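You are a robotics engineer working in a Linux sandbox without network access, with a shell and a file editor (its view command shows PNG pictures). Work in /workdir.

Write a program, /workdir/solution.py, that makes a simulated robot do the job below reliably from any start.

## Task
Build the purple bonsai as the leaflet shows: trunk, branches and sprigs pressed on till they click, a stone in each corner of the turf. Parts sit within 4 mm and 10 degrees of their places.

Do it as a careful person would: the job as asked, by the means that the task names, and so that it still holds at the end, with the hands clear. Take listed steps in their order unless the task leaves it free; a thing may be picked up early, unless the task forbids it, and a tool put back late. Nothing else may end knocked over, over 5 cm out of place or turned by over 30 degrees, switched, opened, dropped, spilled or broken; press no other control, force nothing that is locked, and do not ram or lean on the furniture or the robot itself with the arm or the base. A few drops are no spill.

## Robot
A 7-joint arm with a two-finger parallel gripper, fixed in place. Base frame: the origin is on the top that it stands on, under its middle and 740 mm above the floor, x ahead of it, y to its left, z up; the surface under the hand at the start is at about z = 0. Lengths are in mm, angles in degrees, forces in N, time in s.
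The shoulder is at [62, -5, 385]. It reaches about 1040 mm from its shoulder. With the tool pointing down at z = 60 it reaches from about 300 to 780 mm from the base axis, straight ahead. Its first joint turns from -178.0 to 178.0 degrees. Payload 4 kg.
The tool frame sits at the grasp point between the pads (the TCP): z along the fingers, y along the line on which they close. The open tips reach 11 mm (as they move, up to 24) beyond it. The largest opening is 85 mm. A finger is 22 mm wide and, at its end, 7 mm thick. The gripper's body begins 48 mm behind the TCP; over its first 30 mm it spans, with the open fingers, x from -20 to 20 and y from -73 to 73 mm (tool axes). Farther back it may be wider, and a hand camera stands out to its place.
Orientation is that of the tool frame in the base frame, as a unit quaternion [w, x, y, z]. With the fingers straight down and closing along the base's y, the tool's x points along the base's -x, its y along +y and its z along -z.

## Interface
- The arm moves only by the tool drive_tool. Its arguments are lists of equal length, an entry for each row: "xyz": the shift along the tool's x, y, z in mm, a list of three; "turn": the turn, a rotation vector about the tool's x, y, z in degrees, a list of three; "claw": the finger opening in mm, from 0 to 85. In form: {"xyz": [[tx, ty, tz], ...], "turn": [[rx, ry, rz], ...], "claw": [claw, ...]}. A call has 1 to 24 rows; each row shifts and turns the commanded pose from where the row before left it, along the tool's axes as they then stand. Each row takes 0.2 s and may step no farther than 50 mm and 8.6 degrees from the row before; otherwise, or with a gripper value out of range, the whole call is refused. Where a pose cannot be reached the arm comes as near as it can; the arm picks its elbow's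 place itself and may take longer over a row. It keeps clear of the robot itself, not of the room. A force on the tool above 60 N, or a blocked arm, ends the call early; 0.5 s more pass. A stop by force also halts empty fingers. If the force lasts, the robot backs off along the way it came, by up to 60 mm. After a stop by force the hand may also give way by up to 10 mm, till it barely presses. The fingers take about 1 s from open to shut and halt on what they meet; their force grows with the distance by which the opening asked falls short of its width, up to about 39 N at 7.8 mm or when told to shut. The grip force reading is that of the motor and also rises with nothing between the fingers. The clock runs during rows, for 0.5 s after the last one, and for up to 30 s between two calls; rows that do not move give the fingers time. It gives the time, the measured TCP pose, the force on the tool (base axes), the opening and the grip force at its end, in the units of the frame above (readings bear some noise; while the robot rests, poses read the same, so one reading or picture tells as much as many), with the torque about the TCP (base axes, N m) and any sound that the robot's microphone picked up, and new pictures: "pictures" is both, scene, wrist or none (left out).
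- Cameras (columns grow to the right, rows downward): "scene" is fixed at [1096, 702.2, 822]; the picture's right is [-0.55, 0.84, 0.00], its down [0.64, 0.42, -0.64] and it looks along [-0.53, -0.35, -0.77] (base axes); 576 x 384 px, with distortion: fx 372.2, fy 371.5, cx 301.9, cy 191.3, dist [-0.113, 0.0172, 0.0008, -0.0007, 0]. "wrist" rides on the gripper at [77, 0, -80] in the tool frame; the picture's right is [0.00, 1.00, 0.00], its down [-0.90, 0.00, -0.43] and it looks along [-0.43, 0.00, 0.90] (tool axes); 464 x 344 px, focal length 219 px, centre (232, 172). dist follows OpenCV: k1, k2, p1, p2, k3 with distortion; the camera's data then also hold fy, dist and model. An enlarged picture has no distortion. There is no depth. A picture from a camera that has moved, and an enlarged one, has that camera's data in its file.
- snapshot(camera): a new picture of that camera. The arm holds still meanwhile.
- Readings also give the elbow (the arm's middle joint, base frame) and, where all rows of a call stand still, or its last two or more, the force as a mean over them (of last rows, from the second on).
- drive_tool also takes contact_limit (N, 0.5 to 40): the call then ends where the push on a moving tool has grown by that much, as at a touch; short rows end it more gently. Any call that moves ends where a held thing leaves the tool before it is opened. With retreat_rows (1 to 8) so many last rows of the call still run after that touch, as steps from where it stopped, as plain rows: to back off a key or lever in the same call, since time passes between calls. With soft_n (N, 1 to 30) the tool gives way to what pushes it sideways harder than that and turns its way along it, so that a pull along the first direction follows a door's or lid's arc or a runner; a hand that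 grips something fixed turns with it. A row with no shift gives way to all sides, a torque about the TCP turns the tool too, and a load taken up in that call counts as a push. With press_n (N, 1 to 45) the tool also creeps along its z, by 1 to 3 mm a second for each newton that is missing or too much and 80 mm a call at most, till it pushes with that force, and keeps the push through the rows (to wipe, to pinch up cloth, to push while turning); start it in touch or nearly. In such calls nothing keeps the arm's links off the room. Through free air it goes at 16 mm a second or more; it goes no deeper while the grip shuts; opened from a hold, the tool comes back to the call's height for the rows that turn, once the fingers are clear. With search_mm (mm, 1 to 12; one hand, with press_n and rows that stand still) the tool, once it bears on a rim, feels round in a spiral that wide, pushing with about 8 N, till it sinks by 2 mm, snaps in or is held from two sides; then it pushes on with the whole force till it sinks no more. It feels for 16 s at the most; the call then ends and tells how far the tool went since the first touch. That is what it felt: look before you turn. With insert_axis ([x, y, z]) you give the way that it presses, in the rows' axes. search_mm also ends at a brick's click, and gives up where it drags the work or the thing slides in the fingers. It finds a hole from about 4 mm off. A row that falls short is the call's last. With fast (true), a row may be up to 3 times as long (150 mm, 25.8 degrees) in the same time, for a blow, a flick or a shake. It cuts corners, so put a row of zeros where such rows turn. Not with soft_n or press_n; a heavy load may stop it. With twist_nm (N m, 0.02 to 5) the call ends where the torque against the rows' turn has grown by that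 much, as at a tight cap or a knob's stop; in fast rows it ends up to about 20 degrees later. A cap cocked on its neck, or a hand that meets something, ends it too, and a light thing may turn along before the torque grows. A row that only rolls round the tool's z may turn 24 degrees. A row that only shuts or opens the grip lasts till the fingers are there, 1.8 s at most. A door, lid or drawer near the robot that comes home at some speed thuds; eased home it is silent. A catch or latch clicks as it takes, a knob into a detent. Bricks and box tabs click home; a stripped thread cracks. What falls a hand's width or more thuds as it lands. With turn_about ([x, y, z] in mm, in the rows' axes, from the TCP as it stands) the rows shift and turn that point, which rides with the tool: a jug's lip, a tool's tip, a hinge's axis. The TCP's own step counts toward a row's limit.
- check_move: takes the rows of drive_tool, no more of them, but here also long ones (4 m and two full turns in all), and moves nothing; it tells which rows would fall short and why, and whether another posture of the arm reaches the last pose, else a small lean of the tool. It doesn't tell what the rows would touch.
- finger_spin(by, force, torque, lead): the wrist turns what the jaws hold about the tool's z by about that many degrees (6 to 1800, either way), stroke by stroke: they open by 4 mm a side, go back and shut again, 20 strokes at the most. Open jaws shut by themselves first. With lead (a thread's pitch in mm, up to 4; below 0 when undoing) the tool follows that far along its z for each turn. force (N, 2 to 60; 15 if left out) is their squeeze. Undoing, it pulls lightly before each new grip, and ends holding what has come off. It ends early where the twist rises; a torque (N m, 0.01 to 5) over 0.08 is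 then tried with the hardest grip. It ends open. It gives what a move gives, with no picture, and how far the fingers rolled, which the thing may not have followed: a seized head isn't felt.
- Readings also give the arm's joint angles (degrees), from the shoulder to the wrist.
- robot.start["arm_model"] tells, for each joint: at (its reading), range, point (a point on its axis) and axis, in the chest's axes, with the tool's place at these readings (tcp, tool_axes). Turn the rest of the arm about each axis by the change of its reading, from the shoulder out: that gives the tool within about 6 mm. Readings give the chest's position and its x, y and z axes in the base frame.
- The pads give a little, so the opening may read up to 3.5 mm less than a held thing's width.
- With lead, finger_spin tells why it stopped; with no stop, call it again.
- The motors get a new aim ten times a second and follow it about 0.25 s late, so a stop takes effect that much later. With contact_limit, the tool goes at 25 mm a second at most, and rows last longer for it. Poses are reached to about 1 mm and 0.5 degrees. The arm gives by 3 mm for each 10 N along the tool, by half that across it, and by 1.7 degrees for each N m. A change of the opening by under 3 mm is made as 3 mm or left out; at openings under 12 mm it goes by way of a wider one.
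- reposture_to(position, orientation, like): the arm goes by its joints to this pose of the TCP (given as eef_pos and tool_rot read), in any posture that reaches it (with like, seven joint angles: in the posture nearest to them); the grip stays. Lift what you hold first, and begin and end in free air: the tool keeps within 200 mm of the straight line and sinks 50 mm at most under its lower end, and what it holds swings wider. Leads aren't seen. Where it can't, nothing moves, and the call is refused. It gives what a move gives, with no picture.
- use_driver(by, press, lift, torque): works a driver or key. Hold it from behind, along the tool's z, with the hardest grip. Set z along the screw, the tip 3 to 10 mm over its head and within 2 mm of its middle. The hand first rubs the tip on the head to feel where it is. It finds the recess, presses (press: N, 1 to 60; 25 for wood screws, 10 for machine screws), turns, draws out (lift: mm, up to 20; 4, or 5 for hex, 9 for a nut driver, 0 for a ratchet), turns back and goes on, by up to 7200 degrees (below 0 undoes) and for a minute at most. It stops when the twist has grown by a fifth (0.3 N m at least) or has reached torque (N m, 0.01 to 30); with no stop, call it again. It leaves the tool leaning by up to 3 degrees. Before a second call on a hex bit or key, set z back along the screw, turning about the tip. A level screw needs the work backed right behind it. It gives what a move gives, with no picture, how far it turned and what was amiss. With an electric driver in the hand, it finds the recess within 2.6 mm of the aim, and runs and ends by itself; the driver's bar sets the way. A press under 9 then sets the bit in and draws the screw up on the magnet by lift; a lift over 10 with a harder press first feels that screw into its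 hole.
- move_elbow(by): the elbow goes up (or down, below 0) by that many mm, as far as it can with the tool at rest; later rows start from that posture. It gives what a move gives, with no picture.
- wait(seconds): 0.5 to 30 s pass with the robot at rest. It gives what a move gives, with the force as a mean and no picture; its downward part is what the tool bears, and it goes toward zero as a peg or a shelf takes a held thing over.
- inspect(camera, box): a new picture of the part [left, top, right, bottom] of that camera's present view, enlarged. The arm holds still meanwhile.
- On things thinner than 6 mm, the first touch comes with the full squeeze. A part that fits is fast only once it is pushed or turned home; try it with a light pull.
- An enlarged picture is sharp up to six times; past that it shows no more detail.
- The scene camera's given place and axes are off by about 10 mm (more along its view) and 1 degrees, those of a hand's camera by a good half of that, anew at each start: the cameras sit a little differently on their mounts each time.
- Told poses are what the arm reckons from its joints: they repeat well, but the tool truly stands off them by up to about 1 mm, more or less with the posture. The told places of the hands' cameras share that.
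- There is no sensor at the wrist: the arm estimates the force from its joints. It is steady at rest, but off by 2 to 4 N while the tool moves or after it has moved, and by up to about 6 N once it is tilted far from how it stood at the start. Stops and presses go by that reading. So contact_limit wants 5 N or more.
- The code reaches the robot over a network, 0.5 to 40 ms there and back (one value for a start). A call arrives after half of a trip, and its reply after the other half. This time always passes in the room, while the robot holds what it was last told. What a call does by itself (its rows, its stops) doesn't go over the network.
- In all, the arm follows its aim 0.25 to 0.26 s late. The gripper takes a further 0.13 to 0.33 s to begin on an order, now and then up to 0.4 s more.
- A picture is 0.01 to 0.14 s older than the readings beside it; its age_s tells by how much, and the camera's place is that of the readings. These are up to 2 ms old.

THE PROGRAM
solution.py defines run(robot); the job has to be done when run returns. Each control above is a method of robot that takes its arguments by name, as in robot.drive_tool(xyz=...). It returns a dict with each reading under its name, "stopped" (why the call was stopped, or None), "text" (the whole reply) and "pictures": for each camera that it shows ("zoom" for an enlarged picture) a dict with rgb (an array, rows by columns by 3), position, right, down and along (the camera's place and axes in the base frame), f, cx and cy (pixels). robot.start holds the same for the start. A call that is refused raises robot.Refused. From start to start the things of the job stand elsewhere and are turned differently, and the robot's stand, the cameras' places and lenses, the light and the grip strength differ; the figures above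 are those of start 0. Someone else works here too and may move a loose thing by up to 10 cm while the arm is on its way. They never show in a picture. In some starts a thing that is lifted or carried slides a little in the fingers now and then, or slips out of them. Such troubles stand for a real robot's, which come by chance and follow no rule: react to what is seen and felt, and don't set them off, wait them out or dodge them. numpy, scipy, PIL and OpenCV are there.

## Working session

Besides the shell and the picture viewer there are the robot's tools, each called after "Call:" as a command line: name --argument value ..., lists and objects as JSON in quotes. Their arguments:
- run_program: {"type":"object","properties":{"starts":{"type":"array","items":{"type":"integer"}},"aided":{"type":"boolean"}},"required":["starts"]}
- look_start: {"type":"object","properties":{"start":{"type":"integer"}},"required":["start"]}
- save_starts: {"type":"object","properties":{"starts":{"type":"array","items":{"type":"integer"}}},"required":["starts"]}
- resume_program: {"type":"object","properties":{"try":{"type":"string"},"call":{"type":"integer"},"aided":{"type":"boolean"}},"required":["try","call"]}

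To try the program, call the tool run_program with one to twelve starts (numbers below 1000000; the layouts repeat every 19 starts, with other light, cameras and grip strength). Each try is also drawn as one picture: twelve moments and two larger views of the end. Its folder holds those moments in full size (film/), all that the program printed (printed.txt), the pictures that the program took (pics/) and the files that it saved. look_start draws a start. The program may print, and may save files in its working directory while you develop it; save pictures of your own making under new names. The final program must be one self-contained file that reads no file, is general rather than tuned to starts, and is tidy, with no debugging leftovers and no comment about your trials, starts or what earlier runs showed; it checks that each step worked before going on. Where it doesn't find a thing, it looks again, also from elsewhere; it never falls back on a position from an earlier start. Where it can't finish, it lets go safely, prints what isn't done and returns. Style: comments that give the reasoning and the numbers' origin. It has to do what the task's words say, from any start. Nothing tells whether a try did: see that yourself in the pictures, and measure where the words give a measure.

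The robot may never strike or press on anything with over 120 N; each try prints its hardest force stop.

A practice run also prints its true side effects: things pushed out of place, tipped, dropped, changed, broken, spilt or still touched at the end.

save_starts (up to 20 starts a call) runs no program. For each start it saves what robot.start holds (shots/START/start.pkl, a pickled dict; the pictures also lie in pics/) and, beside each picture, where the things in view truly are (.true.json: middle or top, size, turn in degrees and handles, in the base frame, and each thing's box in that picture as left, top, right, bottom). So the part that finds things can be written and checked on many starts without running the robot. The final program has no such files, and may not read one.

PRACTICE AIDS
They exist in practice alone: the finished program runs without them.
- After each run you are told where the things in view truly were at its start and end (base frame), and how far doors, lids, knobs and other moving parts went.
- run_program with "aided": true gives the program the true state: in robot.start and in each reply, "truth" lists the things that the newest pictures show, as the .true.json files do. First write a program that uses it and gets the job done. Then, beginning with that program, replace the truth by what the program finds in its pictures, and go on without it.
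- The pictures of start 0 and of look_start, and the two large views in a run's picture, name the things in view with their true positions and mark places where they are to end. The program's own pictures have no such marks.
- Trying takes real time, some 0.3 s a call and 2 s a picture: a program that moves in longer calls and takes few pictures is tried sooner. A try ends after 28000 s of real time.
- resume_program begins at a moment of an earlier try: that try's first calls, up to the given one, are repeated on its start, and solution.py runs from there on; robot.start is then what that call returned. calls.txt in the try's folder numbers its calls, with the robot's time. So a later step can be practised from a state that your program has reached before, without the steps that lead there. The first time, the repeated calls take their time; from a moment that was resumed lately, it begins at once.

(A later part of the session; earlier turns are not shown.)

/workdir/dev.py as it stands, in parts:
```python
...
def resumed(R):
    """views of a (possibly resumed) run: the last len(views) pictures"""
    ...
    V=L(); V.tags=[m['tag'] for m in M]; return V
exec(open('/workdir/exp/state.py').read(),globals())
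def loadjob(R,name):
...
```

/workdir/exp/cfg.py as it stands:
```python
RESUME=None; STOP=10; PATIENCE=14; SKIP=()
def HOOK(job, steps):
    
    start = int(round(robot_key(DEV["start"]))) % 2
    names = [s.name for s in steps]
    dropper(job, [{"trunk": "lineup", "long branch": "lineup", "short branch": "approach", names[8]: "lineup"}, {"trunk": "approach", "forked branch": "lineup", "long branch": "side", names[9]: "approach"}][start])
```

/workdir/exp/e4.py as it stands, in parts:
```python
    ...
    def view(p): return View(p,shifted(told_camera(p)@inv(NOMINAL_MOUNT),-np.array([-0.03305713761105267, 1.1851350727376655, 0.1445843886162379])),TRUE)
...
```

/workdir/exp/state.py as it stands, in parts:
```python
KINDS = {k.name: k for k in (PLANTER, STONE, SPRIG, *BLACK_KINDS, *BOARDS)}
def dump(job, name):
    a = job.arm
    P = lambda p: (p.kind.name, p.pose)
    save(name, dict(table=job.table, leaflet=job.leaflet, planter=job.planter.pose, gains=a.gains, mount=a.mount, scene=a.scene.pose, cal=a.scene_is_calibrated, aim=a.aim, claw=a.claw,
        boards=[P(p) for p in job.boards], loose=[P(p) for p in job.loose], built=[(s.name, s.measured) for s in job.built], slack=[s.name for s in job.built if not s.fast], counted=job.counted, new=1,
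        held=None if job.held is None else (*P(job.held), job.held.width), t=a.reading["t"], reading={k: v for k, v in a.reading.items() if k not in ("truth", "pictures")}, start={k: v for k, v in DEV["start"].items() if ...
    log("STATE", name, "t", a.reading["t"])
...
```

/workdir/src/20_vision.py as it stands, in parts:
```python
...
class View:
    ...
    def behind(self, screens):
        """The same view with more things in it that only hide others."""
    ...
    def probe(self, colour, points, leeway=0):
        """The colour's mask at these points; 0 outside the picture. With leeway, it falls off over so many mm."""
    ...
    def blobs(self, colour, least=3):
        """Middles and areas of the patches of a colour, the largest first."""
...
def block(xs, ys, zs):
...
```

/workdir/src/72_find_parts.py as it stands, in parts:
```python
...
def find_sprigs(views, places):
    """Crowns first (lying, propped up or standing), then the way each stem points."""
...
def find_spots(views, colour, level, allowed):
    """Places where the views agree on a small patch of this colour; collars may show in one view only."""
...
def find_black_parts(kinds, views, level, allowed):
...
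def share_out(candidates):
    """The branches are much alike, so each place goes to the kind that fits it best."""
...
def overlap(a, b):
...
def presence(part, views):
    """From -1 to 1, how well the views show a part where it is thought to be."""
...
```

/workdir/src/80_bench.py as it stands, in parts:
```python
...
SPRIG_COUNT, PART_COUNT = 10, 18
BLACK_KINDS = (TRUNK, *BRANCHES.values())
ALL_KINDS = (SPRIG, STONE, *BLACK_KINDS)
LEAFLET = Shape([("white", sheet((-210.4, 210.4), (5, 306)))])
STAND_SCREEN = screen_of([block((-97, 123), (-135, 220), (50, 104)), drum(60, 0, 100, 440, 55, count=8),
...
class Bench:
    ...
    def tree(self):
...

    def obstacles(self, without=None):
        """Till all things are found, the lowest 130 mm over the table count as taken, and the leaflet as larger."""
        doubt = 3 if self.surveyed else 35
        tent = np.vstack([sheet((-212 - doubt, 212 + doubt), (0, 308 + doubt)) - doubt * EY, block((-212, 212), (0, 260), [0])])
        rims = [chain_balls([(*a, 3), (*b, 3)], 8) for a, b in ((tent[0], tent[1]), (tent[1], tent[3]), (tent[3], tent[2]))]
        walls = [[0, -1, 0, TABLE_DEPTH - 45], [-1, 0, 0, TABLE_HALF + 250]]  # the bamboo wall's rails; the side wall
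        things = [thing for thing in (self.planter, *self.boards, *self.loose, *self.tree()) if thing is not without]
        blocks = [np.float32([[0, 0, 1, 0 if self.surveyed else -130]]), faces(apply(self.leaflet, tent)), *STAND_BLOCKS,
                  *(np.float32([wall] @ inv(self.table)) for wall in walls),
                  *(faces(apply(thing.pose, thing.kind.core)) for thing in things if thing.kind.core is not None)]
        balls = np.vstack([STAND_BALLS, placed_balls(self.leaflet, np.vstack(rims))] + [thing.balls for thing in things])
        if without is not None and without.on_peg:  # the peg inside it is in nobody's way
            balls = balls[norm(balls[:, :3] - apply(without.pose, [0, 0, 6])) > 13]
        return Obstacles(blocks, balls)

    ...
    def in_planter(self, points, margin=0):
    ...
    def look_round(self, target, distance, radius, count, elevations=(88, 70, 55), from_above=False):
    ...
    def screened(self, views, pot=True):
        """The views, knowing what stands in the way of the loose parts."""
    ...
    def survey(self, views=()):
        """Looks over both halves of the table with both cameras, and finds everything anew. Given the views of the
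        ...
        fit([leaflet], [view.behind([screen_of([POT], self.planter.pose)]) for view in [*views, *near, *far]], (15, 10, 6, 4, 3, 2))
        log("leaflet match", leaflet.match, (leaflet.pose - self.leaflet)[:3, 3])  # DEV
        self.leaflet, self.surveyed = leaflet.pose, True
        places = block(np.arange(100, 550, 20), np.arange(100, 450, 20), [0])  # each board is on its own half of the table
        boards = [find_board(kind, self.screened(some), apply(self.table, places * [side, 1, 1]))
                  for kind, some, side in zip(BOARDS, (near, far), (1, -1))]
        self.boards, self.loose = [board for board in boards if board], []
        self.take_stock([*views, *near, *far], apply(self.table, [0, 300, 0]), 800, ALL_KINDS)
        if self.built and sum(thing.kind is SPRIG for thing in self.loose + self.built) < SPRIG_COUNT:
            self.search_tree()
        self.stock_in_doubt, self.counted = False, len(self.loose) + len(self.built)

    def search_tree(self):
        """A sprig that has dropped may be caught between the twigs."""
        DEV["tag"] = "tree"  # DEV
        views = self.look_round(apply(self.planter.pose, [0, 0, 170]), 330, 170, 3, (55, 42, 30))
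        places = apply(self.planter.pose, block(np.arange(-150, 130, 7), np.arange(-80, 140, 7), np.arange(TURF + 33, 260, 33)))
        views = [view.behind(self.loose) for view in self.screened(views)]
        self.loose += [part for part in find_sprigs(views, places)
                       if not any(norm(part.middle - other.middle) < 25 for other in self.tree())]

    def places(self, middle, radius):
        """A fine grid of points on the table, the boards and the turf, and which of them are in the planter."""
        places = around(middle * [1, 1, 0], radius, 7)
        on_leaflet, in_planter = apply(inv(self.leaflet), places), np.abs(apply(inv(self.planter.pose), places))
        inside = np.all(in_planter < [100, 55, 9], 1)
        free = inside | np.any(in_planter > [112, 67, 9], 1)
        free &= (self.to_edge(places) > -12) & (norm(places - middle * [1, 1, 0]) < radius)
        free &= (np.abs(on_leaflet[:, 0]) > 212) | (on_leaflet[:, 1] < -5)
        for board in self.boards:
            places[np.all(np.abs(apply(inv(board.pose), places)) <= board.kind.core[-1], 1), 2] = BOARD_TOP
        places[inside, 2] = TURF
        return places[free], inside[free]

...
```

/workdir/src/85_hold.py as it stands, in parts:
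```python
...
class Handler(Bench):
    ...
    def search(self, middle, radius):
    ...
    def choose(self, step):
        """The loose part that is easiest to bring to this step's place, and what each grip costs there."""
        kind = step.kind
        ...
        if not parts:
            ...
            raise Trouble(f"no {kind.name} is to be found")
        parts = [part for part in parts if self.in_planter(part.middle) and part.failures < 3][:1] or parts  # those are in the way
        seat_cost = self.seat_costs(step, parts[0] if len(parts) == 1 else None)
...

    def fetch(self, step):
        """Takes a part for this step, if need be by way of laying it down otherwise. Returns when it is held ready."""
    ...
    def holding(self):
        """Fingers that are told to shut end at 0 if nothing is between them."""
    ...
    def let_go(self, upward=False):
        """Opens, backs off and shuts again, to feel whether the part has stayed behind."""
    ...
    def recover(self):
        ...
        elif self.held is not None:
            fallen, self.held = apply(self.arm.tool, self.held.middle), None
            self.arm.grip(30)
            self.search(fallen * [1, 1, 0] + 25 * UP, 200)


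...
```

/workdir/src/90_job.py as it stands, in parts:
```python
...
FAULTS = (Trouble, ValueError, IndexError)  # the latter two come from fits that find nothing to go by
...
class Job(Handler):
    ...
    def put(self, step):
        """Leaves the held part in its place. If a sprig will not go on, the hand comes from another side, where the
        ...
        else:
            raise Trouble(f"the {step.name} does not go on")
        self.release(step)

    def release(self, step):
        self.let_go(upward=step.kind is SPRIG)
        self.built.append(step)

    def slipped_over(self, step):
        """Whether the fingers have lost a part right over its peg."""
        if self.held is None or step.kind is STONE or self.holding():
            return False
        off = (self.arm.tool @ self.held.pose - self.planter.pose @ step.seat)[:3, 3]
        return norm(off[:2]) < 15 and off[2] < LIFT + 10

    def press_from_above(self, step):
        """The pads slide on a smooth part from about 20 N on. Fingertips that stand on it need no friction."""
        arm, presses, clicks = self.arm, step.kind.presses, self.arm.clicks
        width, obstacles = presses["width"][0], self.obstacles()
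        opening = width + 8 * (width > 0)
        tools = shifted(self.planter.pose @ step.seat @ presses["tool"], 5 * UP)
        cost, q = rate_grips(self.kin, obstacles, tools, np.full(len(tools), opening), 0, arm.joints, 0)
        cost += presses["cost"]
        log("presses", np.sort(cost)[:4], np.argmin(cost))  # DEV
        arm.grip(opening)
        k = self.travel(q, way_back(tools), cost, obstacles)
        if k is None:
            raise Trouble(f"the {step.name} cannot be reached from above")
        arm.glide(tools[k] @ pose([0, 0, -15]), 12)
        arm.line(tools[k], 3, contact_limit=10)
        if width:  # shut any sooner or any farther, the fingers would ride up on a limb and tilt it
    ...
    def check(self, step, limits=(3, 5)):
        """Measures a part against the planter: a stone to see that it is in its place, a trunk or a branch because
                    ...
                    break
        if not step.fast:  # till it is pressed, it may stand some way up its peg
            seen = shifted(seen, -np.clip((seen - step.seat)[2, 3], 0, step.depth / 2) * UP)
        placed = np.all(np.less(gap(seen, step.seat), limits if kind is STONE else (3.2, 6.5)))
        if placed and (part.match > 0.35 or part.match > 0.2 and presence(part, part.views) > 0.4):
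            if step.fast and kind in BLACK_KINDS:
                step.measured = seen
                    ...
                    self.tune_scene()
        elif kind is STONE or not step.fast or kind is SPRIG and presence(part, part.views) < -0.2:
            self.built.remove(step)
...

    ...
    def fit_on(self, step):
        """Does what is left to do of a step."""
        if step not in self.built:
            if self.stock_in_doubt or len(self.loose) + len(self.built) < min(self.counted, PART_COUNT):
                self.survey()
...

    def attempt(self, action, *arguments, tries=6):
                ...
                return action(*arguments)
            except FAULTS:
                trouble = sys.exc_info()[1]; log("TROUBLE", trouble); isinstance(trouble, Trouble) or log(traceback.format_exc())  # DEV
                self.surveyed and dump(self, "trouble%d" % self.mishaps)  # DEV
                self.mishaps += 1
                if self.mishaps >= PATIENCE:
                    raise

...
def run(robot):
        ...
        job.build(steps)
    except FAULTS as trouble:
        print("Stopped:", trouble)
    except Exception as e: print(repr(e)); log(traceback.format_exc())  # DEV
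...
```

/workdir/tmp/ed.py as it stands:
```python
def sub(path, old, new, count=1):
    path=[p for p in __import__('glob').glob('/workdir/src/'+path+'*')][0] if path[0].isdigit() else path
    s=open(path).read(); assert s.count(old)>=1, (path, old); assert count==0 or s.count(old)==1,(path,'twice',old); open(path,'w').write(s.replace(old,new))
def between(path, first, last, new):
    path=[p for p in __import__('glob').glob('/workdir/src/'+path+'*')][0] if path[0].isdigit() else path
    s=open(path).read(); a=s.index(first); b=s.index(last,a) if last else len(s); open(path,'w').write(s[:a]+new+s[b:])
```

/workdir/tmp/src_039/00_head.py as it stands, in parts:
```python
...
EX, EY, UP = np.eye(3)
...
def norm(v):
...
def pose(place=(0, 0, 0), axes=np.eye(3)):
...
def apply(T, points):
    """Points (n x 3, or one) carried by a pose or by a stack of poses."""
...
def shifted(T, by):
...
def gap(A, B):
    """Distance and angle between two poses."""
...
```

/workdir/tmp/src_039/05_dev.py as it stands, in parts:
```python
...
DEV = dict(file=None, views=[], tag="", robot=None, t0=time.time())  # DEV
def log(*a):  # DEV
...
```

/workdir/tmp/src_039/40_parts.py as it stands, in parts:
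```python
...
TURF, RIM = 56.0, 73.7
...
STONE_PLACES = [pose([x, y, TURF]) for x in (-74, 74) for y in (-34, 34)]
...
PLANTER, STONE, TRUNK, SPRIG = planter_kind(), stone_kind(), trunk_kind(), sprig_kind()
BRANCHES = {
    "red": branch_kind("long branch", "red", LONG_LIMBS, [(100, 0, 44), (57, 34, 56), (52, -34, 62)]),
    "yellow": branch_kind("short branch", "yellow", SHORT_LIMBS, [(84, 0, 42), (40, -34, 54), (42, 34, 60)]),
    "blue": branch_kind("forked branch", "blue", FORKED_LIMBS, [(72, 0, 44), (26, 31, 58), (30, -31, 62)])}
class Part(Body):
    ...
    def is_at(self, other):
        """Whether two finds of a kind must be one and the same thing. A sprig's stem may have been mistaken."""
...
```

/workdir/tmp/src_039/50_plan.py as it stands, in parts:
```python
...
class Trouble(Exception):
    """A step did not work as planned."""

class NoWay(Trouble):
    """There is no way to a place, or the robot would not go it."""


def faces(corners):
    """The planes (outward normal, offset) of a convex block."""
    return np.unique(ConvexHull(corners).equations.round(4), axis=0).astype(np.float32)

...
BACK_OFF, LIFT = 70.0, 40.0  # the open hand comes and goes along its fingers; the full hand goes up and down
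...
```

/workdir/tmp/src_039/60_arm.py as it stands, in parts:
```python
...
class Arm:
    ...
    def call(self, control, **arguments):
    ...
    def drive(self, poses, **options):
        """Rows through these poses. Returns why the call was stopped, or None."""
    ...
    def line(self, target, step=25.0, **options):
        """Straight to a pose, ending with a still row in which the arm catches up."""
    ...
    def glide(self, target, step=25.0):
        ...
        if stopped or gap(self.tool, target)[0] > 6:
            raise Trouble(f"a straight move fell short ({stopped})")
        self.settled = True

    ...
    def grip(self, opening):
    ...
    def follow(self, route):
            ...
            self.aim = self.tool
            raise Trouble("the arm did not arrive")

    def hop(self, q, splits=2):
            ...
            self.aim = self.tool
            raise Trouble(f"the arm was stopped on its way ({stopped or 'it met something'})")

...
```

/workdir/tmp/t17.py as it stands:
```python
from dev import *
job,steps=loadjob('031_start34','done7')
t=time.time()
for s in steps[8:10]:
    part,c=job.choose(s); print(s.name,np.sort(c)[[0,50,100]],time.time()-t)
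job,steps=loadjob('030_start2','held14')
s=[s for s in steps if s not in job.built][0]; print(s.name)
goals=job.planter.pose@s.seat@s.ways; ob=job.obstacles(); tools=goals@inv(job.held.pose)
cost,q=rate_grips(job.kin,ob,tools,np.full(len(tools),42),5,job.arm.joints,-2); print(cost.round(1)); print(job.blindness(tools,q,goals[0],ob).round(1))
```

```bash
cd /workdir && cat > tmp/e1.py <<'EOF'
from ed import *
sub('50','''class NoWay(Trouble):
    """There is no way to a place, or the robot would not go it."""
''','''class NoWay(Trouble):
    """There is no way to a place, or the robot would not go it."""


class Blocked(Trouble):
    """A move that was thought to be free did not get to its end."""
''')
sub('60','raise Trouble(f"a straight move fell short','raise Blocked(f"a straight move fell short')
sub('60','raise Trouble("the arm did not arrive','raise Blocked("the arm did not arrive')
sub('60','raise Trouble(f"the arm was stopped on its way','raise Blocked(f"the arm was stopped on its way')

# ---- bench
sub('80','''    def obstacles(self, without=None):''','''    def count(self, kind):
        return sum(thing.kind is kind for thing in self.loose + self.built)

    def obstacles(self, without=None):''')
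sub('80','''        if self.built and sum(thing.kind is SPRIG for thing in self.loose + self.built) < SPRIG_COUNT:
            self.search_tree()
''','''        missing = [kind for kind in BLACK_KINDS if not self.count(kind)]
        if not missing.count(TRUNK) and (missing or self.count(SPRIG) < SPRIG_COUNT) and len(self.built) > len(STONE_PLACES):
            self.search_tree(missing)
'''.replace('not missing.count(TRUNK) and ','').replace('if (missing or self.count(SPRIG) < SPRIG_COUNT) and len(self.built) > len(STONE_PLACES):','if any(step.kind is TRUNK for step in self.built) and (missing or self.count(SPRIG) < SPRIG_COUNT):'))
between('80','    def search_tree(self):','    def places(self','''    def search_tree(self, branches):
        """A sprig or one of these branches that has dropped may be caught between the twigs."""
        DEV["tag"] = "tree"  # DEV
        views = self.look_round(apply(self.planter.pose, [0, 0, 170]), 330, 170, 3, (55, 42, 30))
        places = apply(self.planter.pose, block(np.arange(-150, 130, 7), np.arange(-80, 140, 7), np.arange(TURF + 33, 260, 33)))
        views = [view.behind(self.loose) for view in self.screened(views)]
        self.loose += [part for part in find_sprigs(views, places)
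                       if not any(norm(part.middle - other.middle) < 25 for other in self.tree())]
        black = [part for level in (TURF + 45, TURF + 90) if branches
                 for part in find_black_parts(branches, views, level, lambda points: self.in_planter(points, 60))]
        self.loose += share_out([part for part in black if not any(overlap(part, other) for other in self.tree())])
        log("tree", [(p.kind.name[:5], *p.middle.round().astype(int).tolist()) for p in self.loose if p.middle[2] > 100])  # DEV

''')

# ---- recover
sub('85','''            fallen, self.held = apply(self.arm.tool, self.held.middle), None
            self.arm.grip(30)
            self.search(fallen * [1, 1, 0] + 25 * UP, 200)
''','''            kind, fallen, self.held = self.held.kind, apply(self.arm.tool, self.held.middle), None
            known = self.count(kind)
            self.arm.grip(30)
            self.search(fallen * [1, 1, 0] + 25 * UP, 200)
            self.stock_in_doubt = self.count(kind) <= known
''')

# ---- job
sub('90','''        self.release(step)

    def release(self, step):
        self.let_go(upward=step.kind is SPRIG)
        self.built.append(step)

    def slipped_over(self, step):
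        """Whether the fingers have lost a part right over its peg."""
        if self.held is None or step.kind is STONE or self.holding():
            return False
        off = (self.arm.tool @ self.held.pose - self.planter.pose @ step.seat)[:3, 3]
        return norm(off[:2]) < 15 and off[2] < LIFT + 10
''','''        self.let_go(upward=step.kind is SPRIG)
        self.built.append(step)

    def slipped_over(self, step):
        """Whether the fingers have lost a part over its peg. The arm goes on for a quarter of a second after that."""
        if self.held is None or step.kind is STONE or self.holding():
            return False
        off = (self.arm.tool @ self.held.pose - self.planter.pose @ step.seat)[:3, 3]
        return norm(off[:2]) < 35 and off[2] < 2 * LIFT

    def claim(self, step):
        """Checks whether a part has dropped into its place. If so, a click that no other part accounts for was its own."""
        self.built.append(step)
        self.check(step)
        step.fast = self.arm.clicks > sum(other.fast for other in self.built if other.kind is not STONE)

    def restock(self, step):
        """Finds all the parts anew. The one for this step may turn out to be on its peg already."""
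        self.survey()
        middle = apply(self.planter.pose @ step.seat, step.kind.middle)
        for part in self.loose:
            if part.kind is step.kind and not step.fast and norm(part.middle - middle) < 15:
                self.loose.remove(part)
                return self.claim(step)
''')
between('90','        if step not in self.built:\n            if self.stock_in_doubt','        if not step.fast:\n            dump','''        if step not in self.built and (self.stock_in_doubt or len(self.loose + self.built) < min(self.counted, PART_COUNT)):
            self.restock(step)
        if step not in self.built:
            self.fetch(step)
            dump(self, "held%d" % len(self.built))  # DEV
            try:
                self.put(step)
            except Trouble:
                if not self.slipped_over(step):
                    raise
                self.let_go(upward=step.kind is SPRIG)
                self.claim(step)
''')
sub('90','''            except FAULTS:
                trouble = sys.exc_info()[1]; log("TROUBLE", trouble)''','''            except FAULTS as trouble:
                log("TROUBLE", trouble)''')
sub('90','''                self.mishaps += 1
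''','''                self.stock_in_doubt |= isinstance(trouble, Blocked)  # something is not where it is thought to be
                self.mishaps += 1
''')
EOF
cd tmp && python e1.py && cd .. && sed -n '/def survey/,/def places/p' src/80_bench.py | tail -32; sed -n '/def fit_on/,/def left/p' src/90_job.py; grep -n "LIFT *=\|LIFT," src/50_plan.py | head
```

```text
                view.pose = arm.scene.pose
                half.append(view)
        if self.counted:
            self.follow_planter([*near, *far])
        leaflet = Body(LEAFLET, self.leaflet, (10, 10, 0.1, 0.1, 0.1, 2))
        fit([leaflet], [view.behind([screen_of([POT], self.planter.pose)]) for view in [*views, *near, *far]], (15, 10, 6, 4, 3, 2))
        log("leaflet match", leaflet.match, (leaflet.pose - self.leaflet)[:3, 3])  # DEV
        self.leaflet, self.surveyed = leaflet.pose, True
        places = block(np.arange(100, 550, 20), np.arange(100, 450, 20), [0])  # each board is on its own half of the table
        boards = [find_board(kind, self.screened(some), apply(self.table, places * [side, 1, 1]))
                  for kind, some, side in zip(BOARDS, (near, far), (1, -1))]
        self.boards, self.loose = [board for board in boards if board], []
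        self.take_stock([*views, *near, *far], apply(self.table, [0, 300, 0]), 800, ALL_KINDS)
        missing = [kind for kind in BLACK_KINDS if not self.count(kind)]
        if any(step.kind is TRUNK for step in self.built) and (missing or self.count(SPRIG) < SPRIG_COUNT):
            self.search_tree(missing)
        self.stock_in_doubt, self.counted = False, len(self.loose) + len(self.built)

    def search_tree(self, branches):
        """A sprig or one of these branches that has dropped may be caught between the twigs."""
        DEV["tag"] = "tree"  # DEV
        views = self.look_round(apply(self.planter.pose, [0, 0, 170]), 330, 170, 3, (55, 42, 30))
        places = apply(self.planter.pose, block(np.arange(-150, 130, 7), np.arange(-80, 140, 7), np.arange(TURF + 33, 260, 33)))
        views = [view.behind(self.loose) for view in self.screened(views)]
        self.loose += [part for part in find_sprigs(views, places)
                       if not any(norm(part.middle - other.middle) < 25 for other in self.tree())]
        black = [part for level in (TURF + 45, TURF + 90) if branches
                 for part in find_black_parts(branches, views, level, lambda points: self.in_planter(points, 60))]
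        self.loose += share_out([part for part in black if not any(overlap(part, other) for other in self.tree())])
        log("tree", [(p.kind.name[:5], *p.middle.round().astype(int).tolist()) for p in self.loose if p.middle[2] > 100])  # DEV

    def places(self, middle, radius):
    def fit_on(self, step):
        """Does what is left to do of a step."""
        if step not in self.built and (self.stock_in_doubt or len(self.loose + self.built) < min(self.counted, PART_COUNT)):
            self.restock(step)
        if step not in self.built:
            self.fetch(step)
            dump(self, "held%d" % len(self.built))  # DEV
            try:
                self.put(step)
            except Trouble:
                if not self.slipped_over(step):
                    raise
                self.let_go(upward=step.kind is SPRIG)
                self.claim(step)
        if not step.fast:
            dump(self, "set%d" % len(self.built))  # DEV
            self.press_from_above(step)
        if step.kind is not SPRIG or not step.fast:
            self.check(step)
        if not step.fast:
            raise Trouble(f"the {step.name} does not click")

    def attempt(self, action, *arguments, tries=6):
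        """Tries an action till it works, putting right what goes wrong in between."""
        for _ in range(tries):
            try:
                self.recover()
                return action(*arguments)
            except FAULTS as trouble:
                log("TROUBLE", trouble); isinstance(trouble, Trouble) or log(traceback.format_exc())  # DEV
                self.surveyed and dump(self, "trouble%d" % self.mishaps)  # DEV
                self.stock_in_doubt |= isinstance(trouble, Blocked)  # something is not where it is thought to be
                self.mishaps += 1
                if self.mishaps >= PATIENCE:
                    raise

    def left(self, steps):
101:BACK_OFF, LIFT = 70.0, 40.0  # the open hand comes and goes along its fingers; the full hand goes up and down
```

```bash
cd /workdir && grep -n "counted\|SPRIG_COUNT\|PART_COUNT" src/*.py exp/state.py dev.py | cut -c1-170
```

```text
src/80_bench.py:3:SPRIG_COUNT, PART_COUNT = 10, 18
src/80_bench.py:20:        self.surveyed, self.counted = False, 0  # how many parts the last survey found, loose or built
src/80_bench.py:239:        if self.counted:
src/80_bench.py:251:        if any(step.kind is TRUNK for step in self.built) and (missing or self.count(SPRIG) < SPRIG_COUNT):
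src/80_bench.py:253:        self.stock_in_doubt, self.counted = False, len(self.loose) + len(self.built)
src/80_bench.py:291:        found, turf_too = [], bool(self.counted and inside.any())  # it is bare at first
src/90_job.py:266:        if step not in self.built and (self.stock_in_doubt or len(self.loose + self.built) < min(self.counted, PART_COUNT)):
src/90_job.py:307:        if not self.counted:
exp/state.py:6:        boards=[P(p) for p in job.boards], loose=[P(p) for p in job.loose], built=[(s.name, s.measured) for s in job.built], slack=[s.name for s in job.bui
exp/state.py:23:    job.counted = S.get("counted", 18)
```

```bash
cd /workdir && cat > tmp/e1.py <<'EOF'
from ed import *
sub('80','''SPRIG_COUNT, PART_COUNT = 10, 18
BLACK_KINDS = (TRUNK, *BRANCHES.values())
ALL_KINDS = (SPRIG, STONE, *BLACK_KINDS)
''','''BLACK_KINDS = (TRUNK, *BRANCHES.values())
KIT = {SPRIG: 10, STONE: 4, **dict.fromkeys(BLACK_KINDS, 1)}  # how many of each kind the leaflet calls for
''')
sub('80','ALL_KINDS','KIT',0); sub('85','ALL_KINDS','KIT',0)
sub('80','''False, 0  # how many parts the last survey found, loose or built''','''False, {}  # how many of each kind the last survey found, loose or built''')
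sub('80','''        missing = [kind for kind in BLACK_KINDS if not self.count(kind)]
        if any(step.kind is TRUNK for step in self.built) and (missing or self.count(SPRIG) < SPRIG_COUNT):
            self.search_tree(missing)
        self.stock_in_doubt, self.counted = False, len(self.loose) + len(self.built)
''','''        missing = [kind for kind in (SPRIG, *BLACK_KINDS) if self.count(kind) < KIT[kind]]
        if missing and any(step.kind is TRUNK for step in self.built):
            self.search_tree([kind for kind in missing if kind is not SPRIG])
        self.stock_in_doubt, self.counted = False, {kind: min(self.count(kind), KIT[kind]) for kind in KIT}
''')
sub('85','''            kind, fallen, self.held = self.held.kind, apply(self.arm.tool, self.held.middle), None
            known = self.count(kind)
            self.arm.grip(30)
            self.search(fallen * [1, 1, 0] + 25 * UP, 200)
            self.stock_in_doubt = self.count(kind) <= known
''','''            fallen, self.held = apply(self.arm.tool, self.held.middle), None
            self.stock_in_doubt = False  # the slip is what has stopped the arm
            self.arm.grip(30)
            self.search(fallen * [1, 1, 0] + 25 * UP, 200)
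''')
sub('85','''if self.in_planter(part.middle) and part.failures < 3][:1] or parts  # those are in the way''','''if part.middle[2] > TURF and part.failures < 3][:1] or parts  # on the turf or the tree, it is in the way''')
sub('90','''(self.stock_in_doubt or len(self.loose + self.built) < min(self.counted, PART_COUNT)):''','''(self.stock_in_doubt or any(self.count(kind) < self.counted[kind] for kind in KIT)):''')
sub('90','''if part.kind is step.kind and not step.fast and norm''','''if part.kind is step.kind and step.kind is not STONE and norm''')
sub('/workdir/exp/state.py','counted=job.counted','counted={k.name: n for k, n in job.counted.items()}')
sub('/workdir/exp/state.py','job.counted = S.get("counted", 18)','job.counted = {KINDS[k]: n for k, n in S["counted"].items()} if isinstance(S.get("counted"), dict) else dict(KIT)')
EOF
cd tmp && python e1.py && cd .. && sed -i 's/ALL_KINDS/KIT/g' dev.py && grep -n "parts = \[part for part in parts" src/85_hold.py | awk '{print length($0)}' 
cat > tmp/t48.py <<'EOF'
import sys; sys.path.insert(0,'/workdir')
from dev import *
import re
# search_tree on the views of a branch's check: the branch on its peg (should be found), the later branches (should not)
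for R in sorted(glob.glob('/workdir/runs/03[78]_*'))[int(sys.argv[1])::2]:
  name=os.path.basename(R); V=resumed(name); L=open(R+'/log.txt').read().splitlines()
  for n in (5,6,7):
    if not os.path.exists(f'{R}/done{n}.pkl'): continue
    pics=[]
    for l in L:
        m=re.search(r'picture (\d+) after',l)
        if m: pics.append(int(m[1]))
        if f'STATE done{n}' in l: break
    job,steps=loadjob(name,f'done{n}')
    if steps[n] not in job.built: continue
    views=[V[p] for p in pics[-2:]]; job.built.remove(steps[n]); T=job.planter.pose@steps[n].seat; t=time.time()
    job.loose=[p for p in job.loose if p.kind is SPRIG]; before=len(job.loose); job.look_round=lambda *a: views
    job.search_tree([s.kind for s in steps[n:8]])
    print(name,steps[n].name,[(p.kind.name[:5],np.round(gap(p.pose,T),1).tolist(),round(float(p.match),2)) for p in job.loose[before:]],'%.1f s'%(time.time()-t),flush=True)
EOF
(timeout 560 python tmp/t48.py 0 > tmp/o0.txt 2>&1 & timeout 560 python tmp/t48.py 1 > tmp/o1.txt 2>&1; wait); cat tmp/o0.txt tmp/o1.txt
```

```text
149
037_start53 long branch [('long ', [0.7, 0.2], 0.73)] 9.3 s
037_start53 forked branch [('forke', [8.9, 5.1], 0.5)] 1.2 s
037_start61 long branch [('long ', [3.9, 1.2], 0.69), ('forke', [25.6, 12.1], 0.36)] 11.2 s
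037_start61 short branch [('short', [159.9, 55.9], 0.63), ('forke', [183.6, 54.3], 0.55)] 5.0 s
037_start61 forked branch [] 0.0 s
037_start70 long branch [('long ', [16.3, 6.6], 0.53), ('short', [14.3, 3.6], 0.48)] 6.5 s
037_start70 short branch [('short', [0.8, 0.1], 0.76), ('forke', [175.0, 115.8], 0.41)] 7.6 s
037_start70 forked branch [] 0.0 s
038_start62 long branch [('long ', [0.2, 0.1], 0.73), ('short', [51.2, 78.6], 0.34)] 8.7 s
038_start62 short branch [] 0.0 s
038_start62 forked branch [] 2.5 s
038_start76 long branch [('short', [52.8, 131.6], 0.37), ('long ', [5.7, 139.9], 0.39)] 10.3 s
038_start76 short branch [('short', [103.5, 150.5], 0.34)] 4.7 s
038_start76 forked branch [] 0.1 s
038_start79 long branch [('short', [12.1, 141.5], 0.34)] 6.5 s
038_start79 short branch [('forke', [91.4, 161.3], 0.51)] 4.1 s
038_start79 forked branch [('forke', [0.8, 0.8], 0.63)] 3.0 s
037_start56 long branch [('long ', [0.7, 0.2], 0.75)] 11.8 s
037_start56 short branch [('short', [0.5, 0.8], 0.6)] 8.3 s
037_start56 forked branch [('forke', [4.5, 2.7], 0.5)] 1.8 s
037_start67 long branch [('long ', [0.3, 0.2], 0.77)] 8.7 s
037_start67 short branch [('short', [0.5, 0.5], 0.77)] 4.3 s
037_start67 forked branch [] 0.0 s
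037_start73 long branch [('long ', [2.1, 1.0], 0.73)] 6.3 s
037_start73 short branch [('short', [0.4, 0.5], 0.71)] 4.4 s
037_start73 forked branch [('forke', [7.2, 5.8], 0.49)] 1.3 s
038_start72 long branch [('long ', [4.8, 1.1], 0.7), ('forke', [25.2, 9.5], 0.4)] 9.2 s
038_start72 short branch [] 1.1 s
038_start72 forked branch [] 0.0 s
038_start78 long branch [('long ', [3.9, 1.8], 0.61), ('short', [51.9, 124.6], 0.46)] 7.8 s
038_start78 short branch [] 1.1 s
038_start78 forked branch [] 0.0 s
038_start89 long branch [('long ', [9.9, 4.3], 0.54)] 11.3 s
038_start89 short branch [('short', [1.3, 1.0], 0.66), ('forke', [182.7, 141.7], 0.38)] 6.9 s
038_start89 forked branch [] 0.0 s
```

```bash
cd /workdir && cat > tmp/t49.py <<'EOF'
import sys; sys.path.insert(0,'/workdir')
from dev import *
import re
for name,n in (('037_start61',7),('037_start70',7),('038_start62',6),('038_start72',7)):
    R='/workdir/runs/'+name; V=resumed(name); L=open(R+'/log.txt').read().splitlines(); pics=[]
    for l in L:
        m=re.search(r'picture (\d+) after',l)
        if m: pics.append(int(m[1]))
        if f'STATE done{n}' in l: break
    job,steps=loadjob(name,f'done{n}'); views=[V[p] for p in pics[-2:]]; job.built.remove(steps[n]); T=job.planter.pose@steps[n].seat
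    views=job.screened(views); k=steps[n].kind
    pins=apply(T,np.array(k.pins)+6*UP)
    print(name,pics[-2:],[ (v.probe('open',pins),v.probe('green',pins,2).round(1),len(v.blobs('green')[0])) for v in views])
    print({c:len(find_spots(views,c,TURF+90,lambda p: job.in_planter(p,60))) for c in ('green',*k.collars)})
EOF
python tmp/t49.py; grep -n "def blobs" -A12 src/20_vision.py; grep -n "def probe" -A22 src/20_vision.py
```

```text
037_start61 [116, 117] [(array([1., 0., 0.], dtype=float32), array([ 1., -0., -0.]), 2), (array([0., 0., 0.], dtype=float32), array([-0., -0., -0.]), 2)]
{'green': 0, 'blue': 0}
037_start70 [147, 148] [(array([0., 0., 0.], dtype=float32), array([-0., -0., -0.]), 0), (array([1., 0., 0.], dtype=float32), array([ 1., -0., -0.]), 1)]
{'green': 0, 'blue': 0}
038_start62 [110, 111] [(array([0., 0., 0.], dtype=float32), array([-0., -0., -0.]), 3), (array([1., 1., 1.], dtype=float32), array([1., 1., 1.]), 4)]
{'green': 0, 'yellow': 0}
038_start72 [139, 140] [(array([1., 0., 0.], dtype=float32), array([ 1., -0., -0.]), 2), (array([0., 0., 0.], dtype=float32), array([-0., -0., -0.]), 1)]
{'green': 0, 'blue': 0}
105:    def blobs(self, colour, least=3):
106-        """Middles and areas of the patches of a colour, the largest first."""
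107-        _, _, stats, middles = cv2.connectedComponentsWithStats((self.mask(colour) > 0).astype(np.uint8))
108-        order = 1 + np.argsort(-stats[1:, cv2.CC_STAT_AREA])
109-        order = order[stats[order, cv2.CC_STAT_AREA] >= least]
110-        return middles[order], stats[order, cv2.CC_STAT_AREA]
111-
112-    def project(self, points):
113-        """Pixels and depths of points."""
114-        local = (points - self.pose[:3, 3]) @ self.pose[:3, :3]
115-        depth = local[..., 2]
116-        flat = local[..., :2] / np.maximum(depth, 1.0)[..., None]
117-        if self.dist.any():
95:    def probe(self, colour, points, leeway=0):
96-        """The colour's mask at these points; 0 outside the picture. With leeway, it falls off over so many mm."""
97-        pixels, depth = self.project(points)
98-        if not leeway:
99-            return sample(self.mask(colour), pixels, 0) * (depth > 5)
100-        if (colour, "distance") not in self.masks:
101-            self.masks[colour, "distance"] = cv2.distanceTransform((self.mask(colour) <= 0).astype(np.uint8), cv2.DIST_L2, 3)
102-        miss = sample(self.masks[colour, "distance"], pixels) * depth / self.focal[0]
103-        return np.maximum(1 - 2 * miss / leeway, -1) * self.probe("open", points)
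104-
105-    def blobs(self, colour, least=3):
106-        """Middles and areas of the patches of a colour, the largest first."""
107-        _, _, stats, middles = cv2.connectedComponentsWithStats((self.mask(colour) > 0).astype(np.uint8))
108-        order = 1 + np.argsort(-stats[1:, cv2.CC_STAT_AREA])
109-        order = order[stats[order, cv2.CC_STAT_AREA] >= least]
110-        return middles[order], stats[order, cv2.CC_STAT_AREA]
111-
112-    def project(self, points):
113-        """Pixels and depths of points."""
114-        local = (points - self.pose[:3, 3]) @ self.pose[:3, :3]
115-        depth = local[..., 2]
116-        flat = local[..., :2] / np.maximum(depth, 1.0)[..., None]
117-        if self.dist.any():
```

```bash
cd /workdir && cat > tmp/e1.py <<'EOF'
from ed import *
sub('80','views = [view.behind(self.loose) for view in self.screened(views)]','views = [view.behind(self.loose) for view in self.screened(views, pot=False)]')
sub('80','''        self.loose += share_out([part for part in black if not any(''','''        self.loose += share_out([part for part in black if part.match > 0.45 and not any(''')
sub('85','''        parts = [part for part in parts if part.middle[2] > TURF and part.failures < 3][:1] or parts  # on the turf or the tree, it is in the way
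''','''        parts = [part for part in parts if part.middle[2] > TURF and part.failures < 3][:1] or parts  # those are in the way
''')
EOF
cd tmp && python e1.py && cd .. 
cat > tmp/t48.py <<'EOF'
import sys; sys.path.insert(0,'/workdir')
from dev import *
import re
# search_tree on the views of a branch's check (branch on its peg should be found), and on the review's views (one sprig or nothing)
for R in sorted(glob.glob('/workdir/runs/03[78]_*'))[int(sys.argv[1])::2]:
  name=os.path.basename(R); V=resumed(name); L=open(R+'/log.txt').read().splitlines(); out=[]
  for n in (5,6,7):
    if not os.path.exists(f'{R}/done{n}.pkl'): continue
    pics=[]
    for l in L:
        m=re.search(r'picture (\d+) after',l)
        if m: pics.append(int(m[1]))
        if f'STATE done{n}' in l: break
    job,steps=loadjob(name,f'done{n}')
    if steps[n] not in job.built: continue
    views=[V[p] for p in pics[-2:]]; job.built.remove(steps[n]); T=job.planter.pose@steps[n].seat; t=time.time()
    job.loose=[p for p in job.loose if p.kind is not steps[n].kind]; before=len(job.loose); job.look_round=lambda *a: views
    job.search_tree([steps[n].kind])
    out.append([(p.kind.name[:5],round(float(gap(p.pose,T)[0])),round(float(p.match),2)) for p in job.loose[before:]])
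  print(name,out,flush=True)
  pics=[int(m[1]) for l in L if (m:=re.search(r'picture (\d+) review',l))][-3:]
  if not pics or not os.path.exists(f'{R}/done17.pkl'): continue
  job,steps=loadjob(name,'done17'); views=[V[p] for p in pics]; job.look_round=lambda *a: views; out=[]; built=list(job.built)
  for s in [None]+steps[8:]:
    job.built=[b for b in built if b is not s]; job.loose=[]; job.search_tree([])
    out.append([round(float(norm(p.middle-apply(job.planter.pose@(s or steps[8]).seat,SPRIG.middle)))) for p in job.loose])
  print('    sprigs',out,flush=True)
EOF
(timeout 560 python tmp/t48.py 0 > tmp/o0.txt 2>&1 & timeout 560 python tmp/t48.py 1 > tmp/o1.txt 2>&1; wait); cat tmp/o0.txt tmp/o1.txt
```

```text
037_start53 [[('long ', 0, 0.68)], []]
037_start61 [[('long ', 0, 0.66)], [('short', 1, 0.63)], []]
    sprigs [[], [], [], [9], [26], [12], [15], [8], [3], [25], [20]]
037_start70 [[], [('short', 1, 0.75)], []]
    sprigs [[], [], [], [], [23], [], [], [], [], [], []]
038_start62 [[('long ', 1, 0.69)], [], []]
    sprigs [[], [], [], [], [19], [21], [18], [3], [3], [20], [21]]
038_start76 [[('long ', 0, 0.72)], [('short', 1, 0.67)], []]
    sprigs [[], [], [], [9], [20], [], [5], [4], [], [26], [15]]
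038_start79 [[], [], [('forke', 3, 0.45)]]
    sprigs [[], [], [16], [22], [26], [23], [11], [5], [], [26], [12]]
037_start56 [[('long ', 1, 0.7)], [], [('forke', 3, 0.48)]]
    sprigs [[], [], [17], [21], [22], [14], [11], [10], [], [25], [9]]
037_start67 [[('long ', 2, 0.65)], [('short', 1, 0.74)], []]
    sprigs [[], [], [], [], [], [16], [], [1], [15], [], []]
037_start73 [[('long ', 1, 0.74)], [('short', 1, 0.66)], []]
    sprigs [[], [17], [10], [8], [20], [16], [16], [1], [], [21], [21]]
038_start72 [[('long ', 11, 0.58)], [('short', 2, 0.52)], []]
    sprigs [[], [], [], [8], [20], [], [17], [2], [], [20], [20]]
038_start78 [[('long ', 1, 0.68)], [('short', 2, 0.51)], []]
    sprigs [[], [16], [], [9], [25], [], [20], [2], [], [18], [21]]
038_start89 [[('long ', 5, 0.47)], [('short', 1, 0.66)], []]
    sprigs [[], [], [], [], [24], [21], [], [3], [], [], []]
```

```bash
cd /workdir && cat > tmp/e1.py <<'EOF'
from ed import *
sub('90','''        middle = apply(self.planter.pose @ step.seat, step.kind.middle)
        for part in self.loose:
            if part.kind is step.kind and step.kind is not STONE and norm(part.middle - middle) < 15:
''','''        for part in self.loose:
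            if part.kind is step.kind and part.kind is not STONE and part.is_at(Part(step.kind, self.planter.pose @ step.seat)):
''')
sub('90','''        if placed and (part.match > 0.35 or part.match > 0.2 and presence(part, part.views) > 0.4):
''','''        shown = presence(part, part.views)
        if placed and part.match > 0.2 and shown > (0 if part.match > 0.35 else 0.4):
''')
sub('90','kind is SPRIG and presence(part, part.views) < -0.2:','kind is SPRIG and shown < -0.2:')
EOF
cd tmp && python e1.py && cd .. && cat > exp/x_drop.py <<'EOF'
def dropper(job, steps):
    rng = np.random.default_rng(int(abs(DEV["start"]["eef_pos"][0]) * 10))
    plan = {s.name: (rng.choice(["lineup", "approach", "side"]), rng.random() < 0.3) for s in steps
            if rng.random() < {STONE: 0.2, SPRIG: 0.4}.get(s.kind, 0.5)}
    log("PLAN", plan)
    arm, line_up, bring = job.arm, job.line_up, job.bring
    now = {}
    def drop(back):
        log("FORCED DROP", now["step"].name, back)
        arm.grip(arm.opening + 12); arm.call("wait", seconds=0.6)
        if back: arm.drive([arm.aim @ pose([0, 0, -25])])
        arm.grip(0)
    def lined(step, place):
        r = line_up(step, place)
        if plan.get(step.name, [0])[0] == "lineup":
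            drop(plan.pop(step.name)[1])
        return r
    def approach(step, costs, f=job.approach):
        now["step"] = step
        def brought(*a, **k):
            r = bring(*a, **k)
            if plan.get(step.name, [0])[0] in ("approach", "side"):
                how, back = plan.pop(step.name)
                if how == "side": arm.line(shifted(arm.aim, np.r_[rng.normal(size=2) * 18, 25]))
                drop(back)
            return r
        job.bring = brought
        try: return f(step, costs)
        finally: job.bring = bring
    job.line_up, job.approach = lined, approach
EOF
MAIN=exp/x_drop.py PAT=30 HOOK='dropper(job, steps)' ./prep.py - - && python tmp/t17.py | head -2
```

```text
2921 solution.py
sprig 1 on the forked branch [0.54 0.79 1.13] 0.5291748046875
sprig 2 on the forked branch [0.52 0.69 0.85] 1.0179548263549805
```

Call:
run_program --starts '[3,7,12,15]'

```text
start 3: the program ran to its end; ended at 2194 s after 1451 calls; force stops 0; side effects: none; picture: runs/044_start3/film.png
truly, at the start (base frame, mm): tree planter middle [577.0, -220.0, 41.0], turned -136.0 degrees; marble stone middle [711.0, -97.0, 10.0], turned -149.0 degrees; marble stone middle [551.0, 100.0, 10.0], turned -6.0 degrees; marble stone middle [452.0, -315.0, 10.0], turned -19.0 degrees; marble stone middle [598.0, 7.0, 10.0], turned 60.0 degrees; wrapped trunk middle [775.0, -617.0, 35.0], turned 126.0 degrees; long branch middle [775.0, -424.0, 50.0], turned 143.0 degrees; short branch middle [837.0, -295.0, 33.0], turned -117.0 degrees; forked branch middle [690.0, -310.0, 23.0], turned -43.0 degrees; round sprig middle [648.0, -55.0, 21.0], turned 153.0 degrees; round sprig middle [509.0, -55.0, 21.0], turned -149.0 degrees;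 round sprig middle [361.0, -124.0, 21.0], turned 123.0 degrees; round sprig middle [426.0, 79.0, 35.0], turned -157.0 degrees; round sprig middle [494.0, 49.0, 35.0], turned -96.0 degrees; round sprig middle [304.0, 219.0, 21.0], turned 7.0 degrees; round sprig middle [439.0, -145.0, 21.0], turned -25.0 degrees
truly, at the end (base frame, mm): tree planter middle [577.0, -220.0, 41.0], turned -136.0 degrees; marble stone middle [607.0, -144.0, 66.0], turned -135.0 degrees; marble stone middle [654.0, -194.0, 66.0], turned -135.0 degrees; marble stone middle [548.0, -295.0, 66.0], turned -135.0 degrees; marble stone middle [501.0, -248.0, 66.0], turned -137.0 degrees; wrapped trunk middle [595.0, -226.0, 153.0], turned -136.0 degrees; long branch middle [648.0, -153.0, 163.0], turned -137.0 degrees; short branch middle [526.0, -270.0, 182.0], turned -136.0 degrees; forked branch middle [639.0, -266.0, 203.0], turned -136.0 degrees; round sprig middle [548.0, -296.0, 237.0], turned -123.0 degrees; round sprig middle [576.0, -205.0, 260.0], turned 67.0 degrees; round sprig middle [502.0, -246.0, 231.0], turned -6.0 degrees; round sprig middle [614.0, -285.0, 259.0], turned 104.0 degrees; round sprig middle [631.0, -122.0, 213.0], turned 47.0 degrees; round sprig middle [686.0, -117.0, 201.0], turned 33.0 degrees; round sprig middle [494.0, -301.0, 218.0], turned 87.0 degrees
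0 left, 7 mishaps

start 7: the program ran to its end; ended at 2225 s after 1421 calls; force stops 0; side effects: none; picture: runs/044_start7/film.png
truly, at the start (base frame, mm): tree planter middle [527.0, 196.0, 41.0], turned -180.0 degrees; marble stone middle [524.0, 310.0, 10.0], turned -151.0 degrees; marble stone middle [637.0, 57.0, 10.0], turned -100.0 degrees; marble stone middle [495.0, 53.0, 10.0], turned 151.0 degrees; marble stone middle [410.0, 349.0, 10.0], turned 126.0 degrees; wrapped trunk middle [811.0, 309.0, 44.0], turned 11.0 degrees; long branch middle [786.0, 196.0, 32.0], turned 180.0 degrees; short branch middle [976.0, 282.0, 30.0], turned -23.0 degrees; forked branch middle [890.0, -5.0, 23.0], turned -129.0 degrees; round sprig middle [399.0, 137.0, 21.0], turned -163.0 degrees; round sprig middle [376.0, 316.0, 21.0], turned -9.0 degrees; round sprig middle [167.0, 371.0, 21.0], turned -154.0 degrees; round sprig middle [56.0, 366.0, 21.0], turned -68.0 degrees; round sprig middle [496.0, 402.0, 21.0], turned -133.0 degrees; round sprig middle [226.0, 226.0, 35.0], turned 55.0 degrees; round sprig middle [321.0, 201.0, 35.0], turned 166.0 degrees
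truly, at the end (base frame, mm): tree planter middle [527.0, 197.0, 41.0], turned -179.0 degrees; marble stone middle [453.0, 162.0, 66.0], turned -176.0 degrees; marble stone middle [600.0, 230.0, 66.0], turned -180.0 degrees; marble stone middle [601.0, 163.0, 66.0], turned -178.0 degrees; marble stone middle [454.0, 229.0, 66.0], turned -179.0 degrees; wrapped trunk middle [536.0, 180.0, 153.0], turned -180.0 degrees; long branch middle [625.0, 197.0, 163.0], turned -180.0 degrees; short branch middle [455.0, 197.0, 182.0], turned 180.0 degrees; forked branch middle [541.0, 121.0, 203.0], turned -179.0 degrees; round sprig middle [453.0, 163.0, 237.0], turned -118.0 degrees; round sprig middle [677.0, 197.0, 201.0], turned -84.0 degrees; round sprig middle [510.0, 124.0, 259.0], turned -135.0 degrees; round sprig middle [629.0, 163.0, 219.0], turned -165.0 degrees; round sprig middle [455.0, 231.0, 231.0], turned 15.0 degrees; round sprig middle [572.0, 129.0, 255.0], turned 177.0 degrees; round sprig middle [541.0, 83.0, 240.0], turned -155.0 degrees
0 left, 4 mishaps

start 12: the program ran to its end; ended at 6287 s after 3679 calls; force stops 0; side effects: none; picture: runs/044_start12/film.png
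truly, at the start (base frame, mm): tree planter middle [520.0, 240.0, 41.0], turned 180.0 degrees; marble stone middle [689.0, 337.0, 10.0], turned 62.0 degrees; marble stone middle [553.0, 89.0, 10.0], turned 77.0 degrees; marble stone middle [681.0, 257.0, 10.0], turned 145.0 degrees; marble stone middle [448.0, 367.0, 10.0], turned 157.0 degrees; wrapped trunk middle [1027.0, 174.0, 34.0], turned 2.0 degrees; long branch middle [887.0, 295.0, 50.0], turned 169.0 degrees; short branch middle [911.0, 443.0, 25.0], turned 29.0 degrees; forked branch middle [779.0, 98.0, 19.0], turned 168.0 degrees; round sprig middle [600.0, 358.0, 21.0], turned -117.0 degrees; round sprig middle [50.0, 331.0, 21.0], turned -59.0 degrees; round sprig middle [362.0, 408.0, 21.0], turned -51.0 degrees; round sprig middle [519.0, 471.0, 21.0], turned -61.0 degrees; round sprig middle [58.0, 414.0, 21.0], turned -105.0 degrees; round sprig middle [246.0, 312.0, 35.0], turned 110.0 degrees; round sprig middle [102.0, 483.0, 21.0], turned 114.0 degrees
truly, at the end (base frame, mm): tree planter middle [520.0, 240.0, 41.0], turned -180.0 degrees; marble stone middle [593.0, 206.0, 66.0], turned -178.0 degrees; marble stone middle [596.0, 274.0, 66.0], turned -180.0 degrees; marble stone middle [446.0, 205.0, 66.0], turned -177.0 degrees; marble stone middle [446.0, 272.0, 66.0], turned -179.0 degrees; wrapped trunk middle [529.0, 223.0, 153.0], turned 180.0 degrees; long branch middle [60.0, 309.0, 25.0], turned -98.0 degrees; short branch middle [448.0, 240.0, 182.0], turned 180.0 degrees; forked branch middle [533.0, 164.0, 203.0], turned -180.0 degrees; round sprig middle [564.0, 172.0, 255.0], turned -176.0 degrees; round sprig middle [873.0, 21.0, 21.0], turned -122.0 degrees; round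 sprig middle [736.0, 11.0, 21.0], turned -6.0 degrees; round sprig middle [502.0, 168.0, 259.0], turned 61.0 degrees; round sprig middle [404.0, 241.0, 218.0], turned 79.0 degrees; round sprig middle [530.0, 252.0, 260.0], turned 75.0 degrees; round sprig middle [448.0, 274.0, 231.0], turned -74.0 degrees
Stopped: the long branch does not come to lie in a useful way
5 left, 30 mishaps

start 15: the program ran to its end; ended at 5618 s after 3304 calls; force stops 0; side effects: none; picture: runs/044_start15/film.png
truly, at the start (base frame, mm): tree planter middle [520.0, 240.0, 41.0], turned 180.0 degrees; marble stone middle [514.0, 362.0, 10.0], turned -16.0 degrees; marble stone middle [623.0, 404.0, 10.0], turned 150.0 degrees; marble stone middle [363.0, 217.0, 10.0], turned -170.0 degrees; marble stone middle [430.0, 356.0, 10.0], turned 21.0 degrees; wrapped trunk middle [969.0, 135.0, 46.0], turned 125.0 degrees; long branch middle [871.0, 246.0, 50.0], turned -169.0 degrees; short branch middle [908.0, 406.0, 33.0], turned -29.0 degrees; forked branch middle [782.0, 61.0, 25.0], turned 44.0 degrees; round sprig middle [285.0, 169.0, 35.0], turned 149.0 degrees; round sprig middle [383.0, 466.0, 21.0], turned 68.0 degrees; round sprig middle [91.0, 420.0, 21.0], turned 99.0 degrees; round sprig middle [493.0, 465.0, 21.0], turned 14.0 degrees; round sprig middle [192.0, 414.0, 35.0], turned -68.0 degrees; round sprig middle [172.0, 319.0, 35.0], turned -71.0 degrees; round sprig middle [272.0, 80.0, 21.0], turned -179.0 degrees
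truly, at the end (base frame, mm): tree planter middle [520.0, 240.0, 41.0], turned 180.0 degrees; marble stone middle [447.0, 206.0, 66.0], turned -179.0 degrees; marble stone middle [594.0, 274.0, 66.0], turned 179.0 degrees; marble stone middle [594.0, 206.0, 66.0], turned 180.0 degrees; marble stone middle [446.0, 274.0, 66.0], turned -179.0 degrees; wrapped trunk middle [529.0, 223.0, 153.0], turned -180.0 degrees; long branch middle [60.0, 306.0, 25.0], turned -98.0 degrees; short branch middle [449.0, 239.0, 182.0], turned -180.0 degrees; forked branch middle [533.0, 164.0, 203.0], turned -180.0 degrees; round sprig middle [534.0, 126.0, 240.0], turned -120.0 degrees; round sprig middle [564.0, 172.0, 255.0], turned 105.0 degrees; round sprig middle [530.0, 252.0, 260.0], turned -134.0 degrees; round sprig middle [404.0, 239.0, 218.0], turned 54.0 degrees; round sprig middle [502.0, 168.0, 259.0], turned 165.0 degrees; round sprig middle [172.0, 319.0, 35.0], turned -71.0 degrees; round sprig middle [244.0, 73.0, 21.0], turned -118.0 degrees
4 left, 22 mishaps
```

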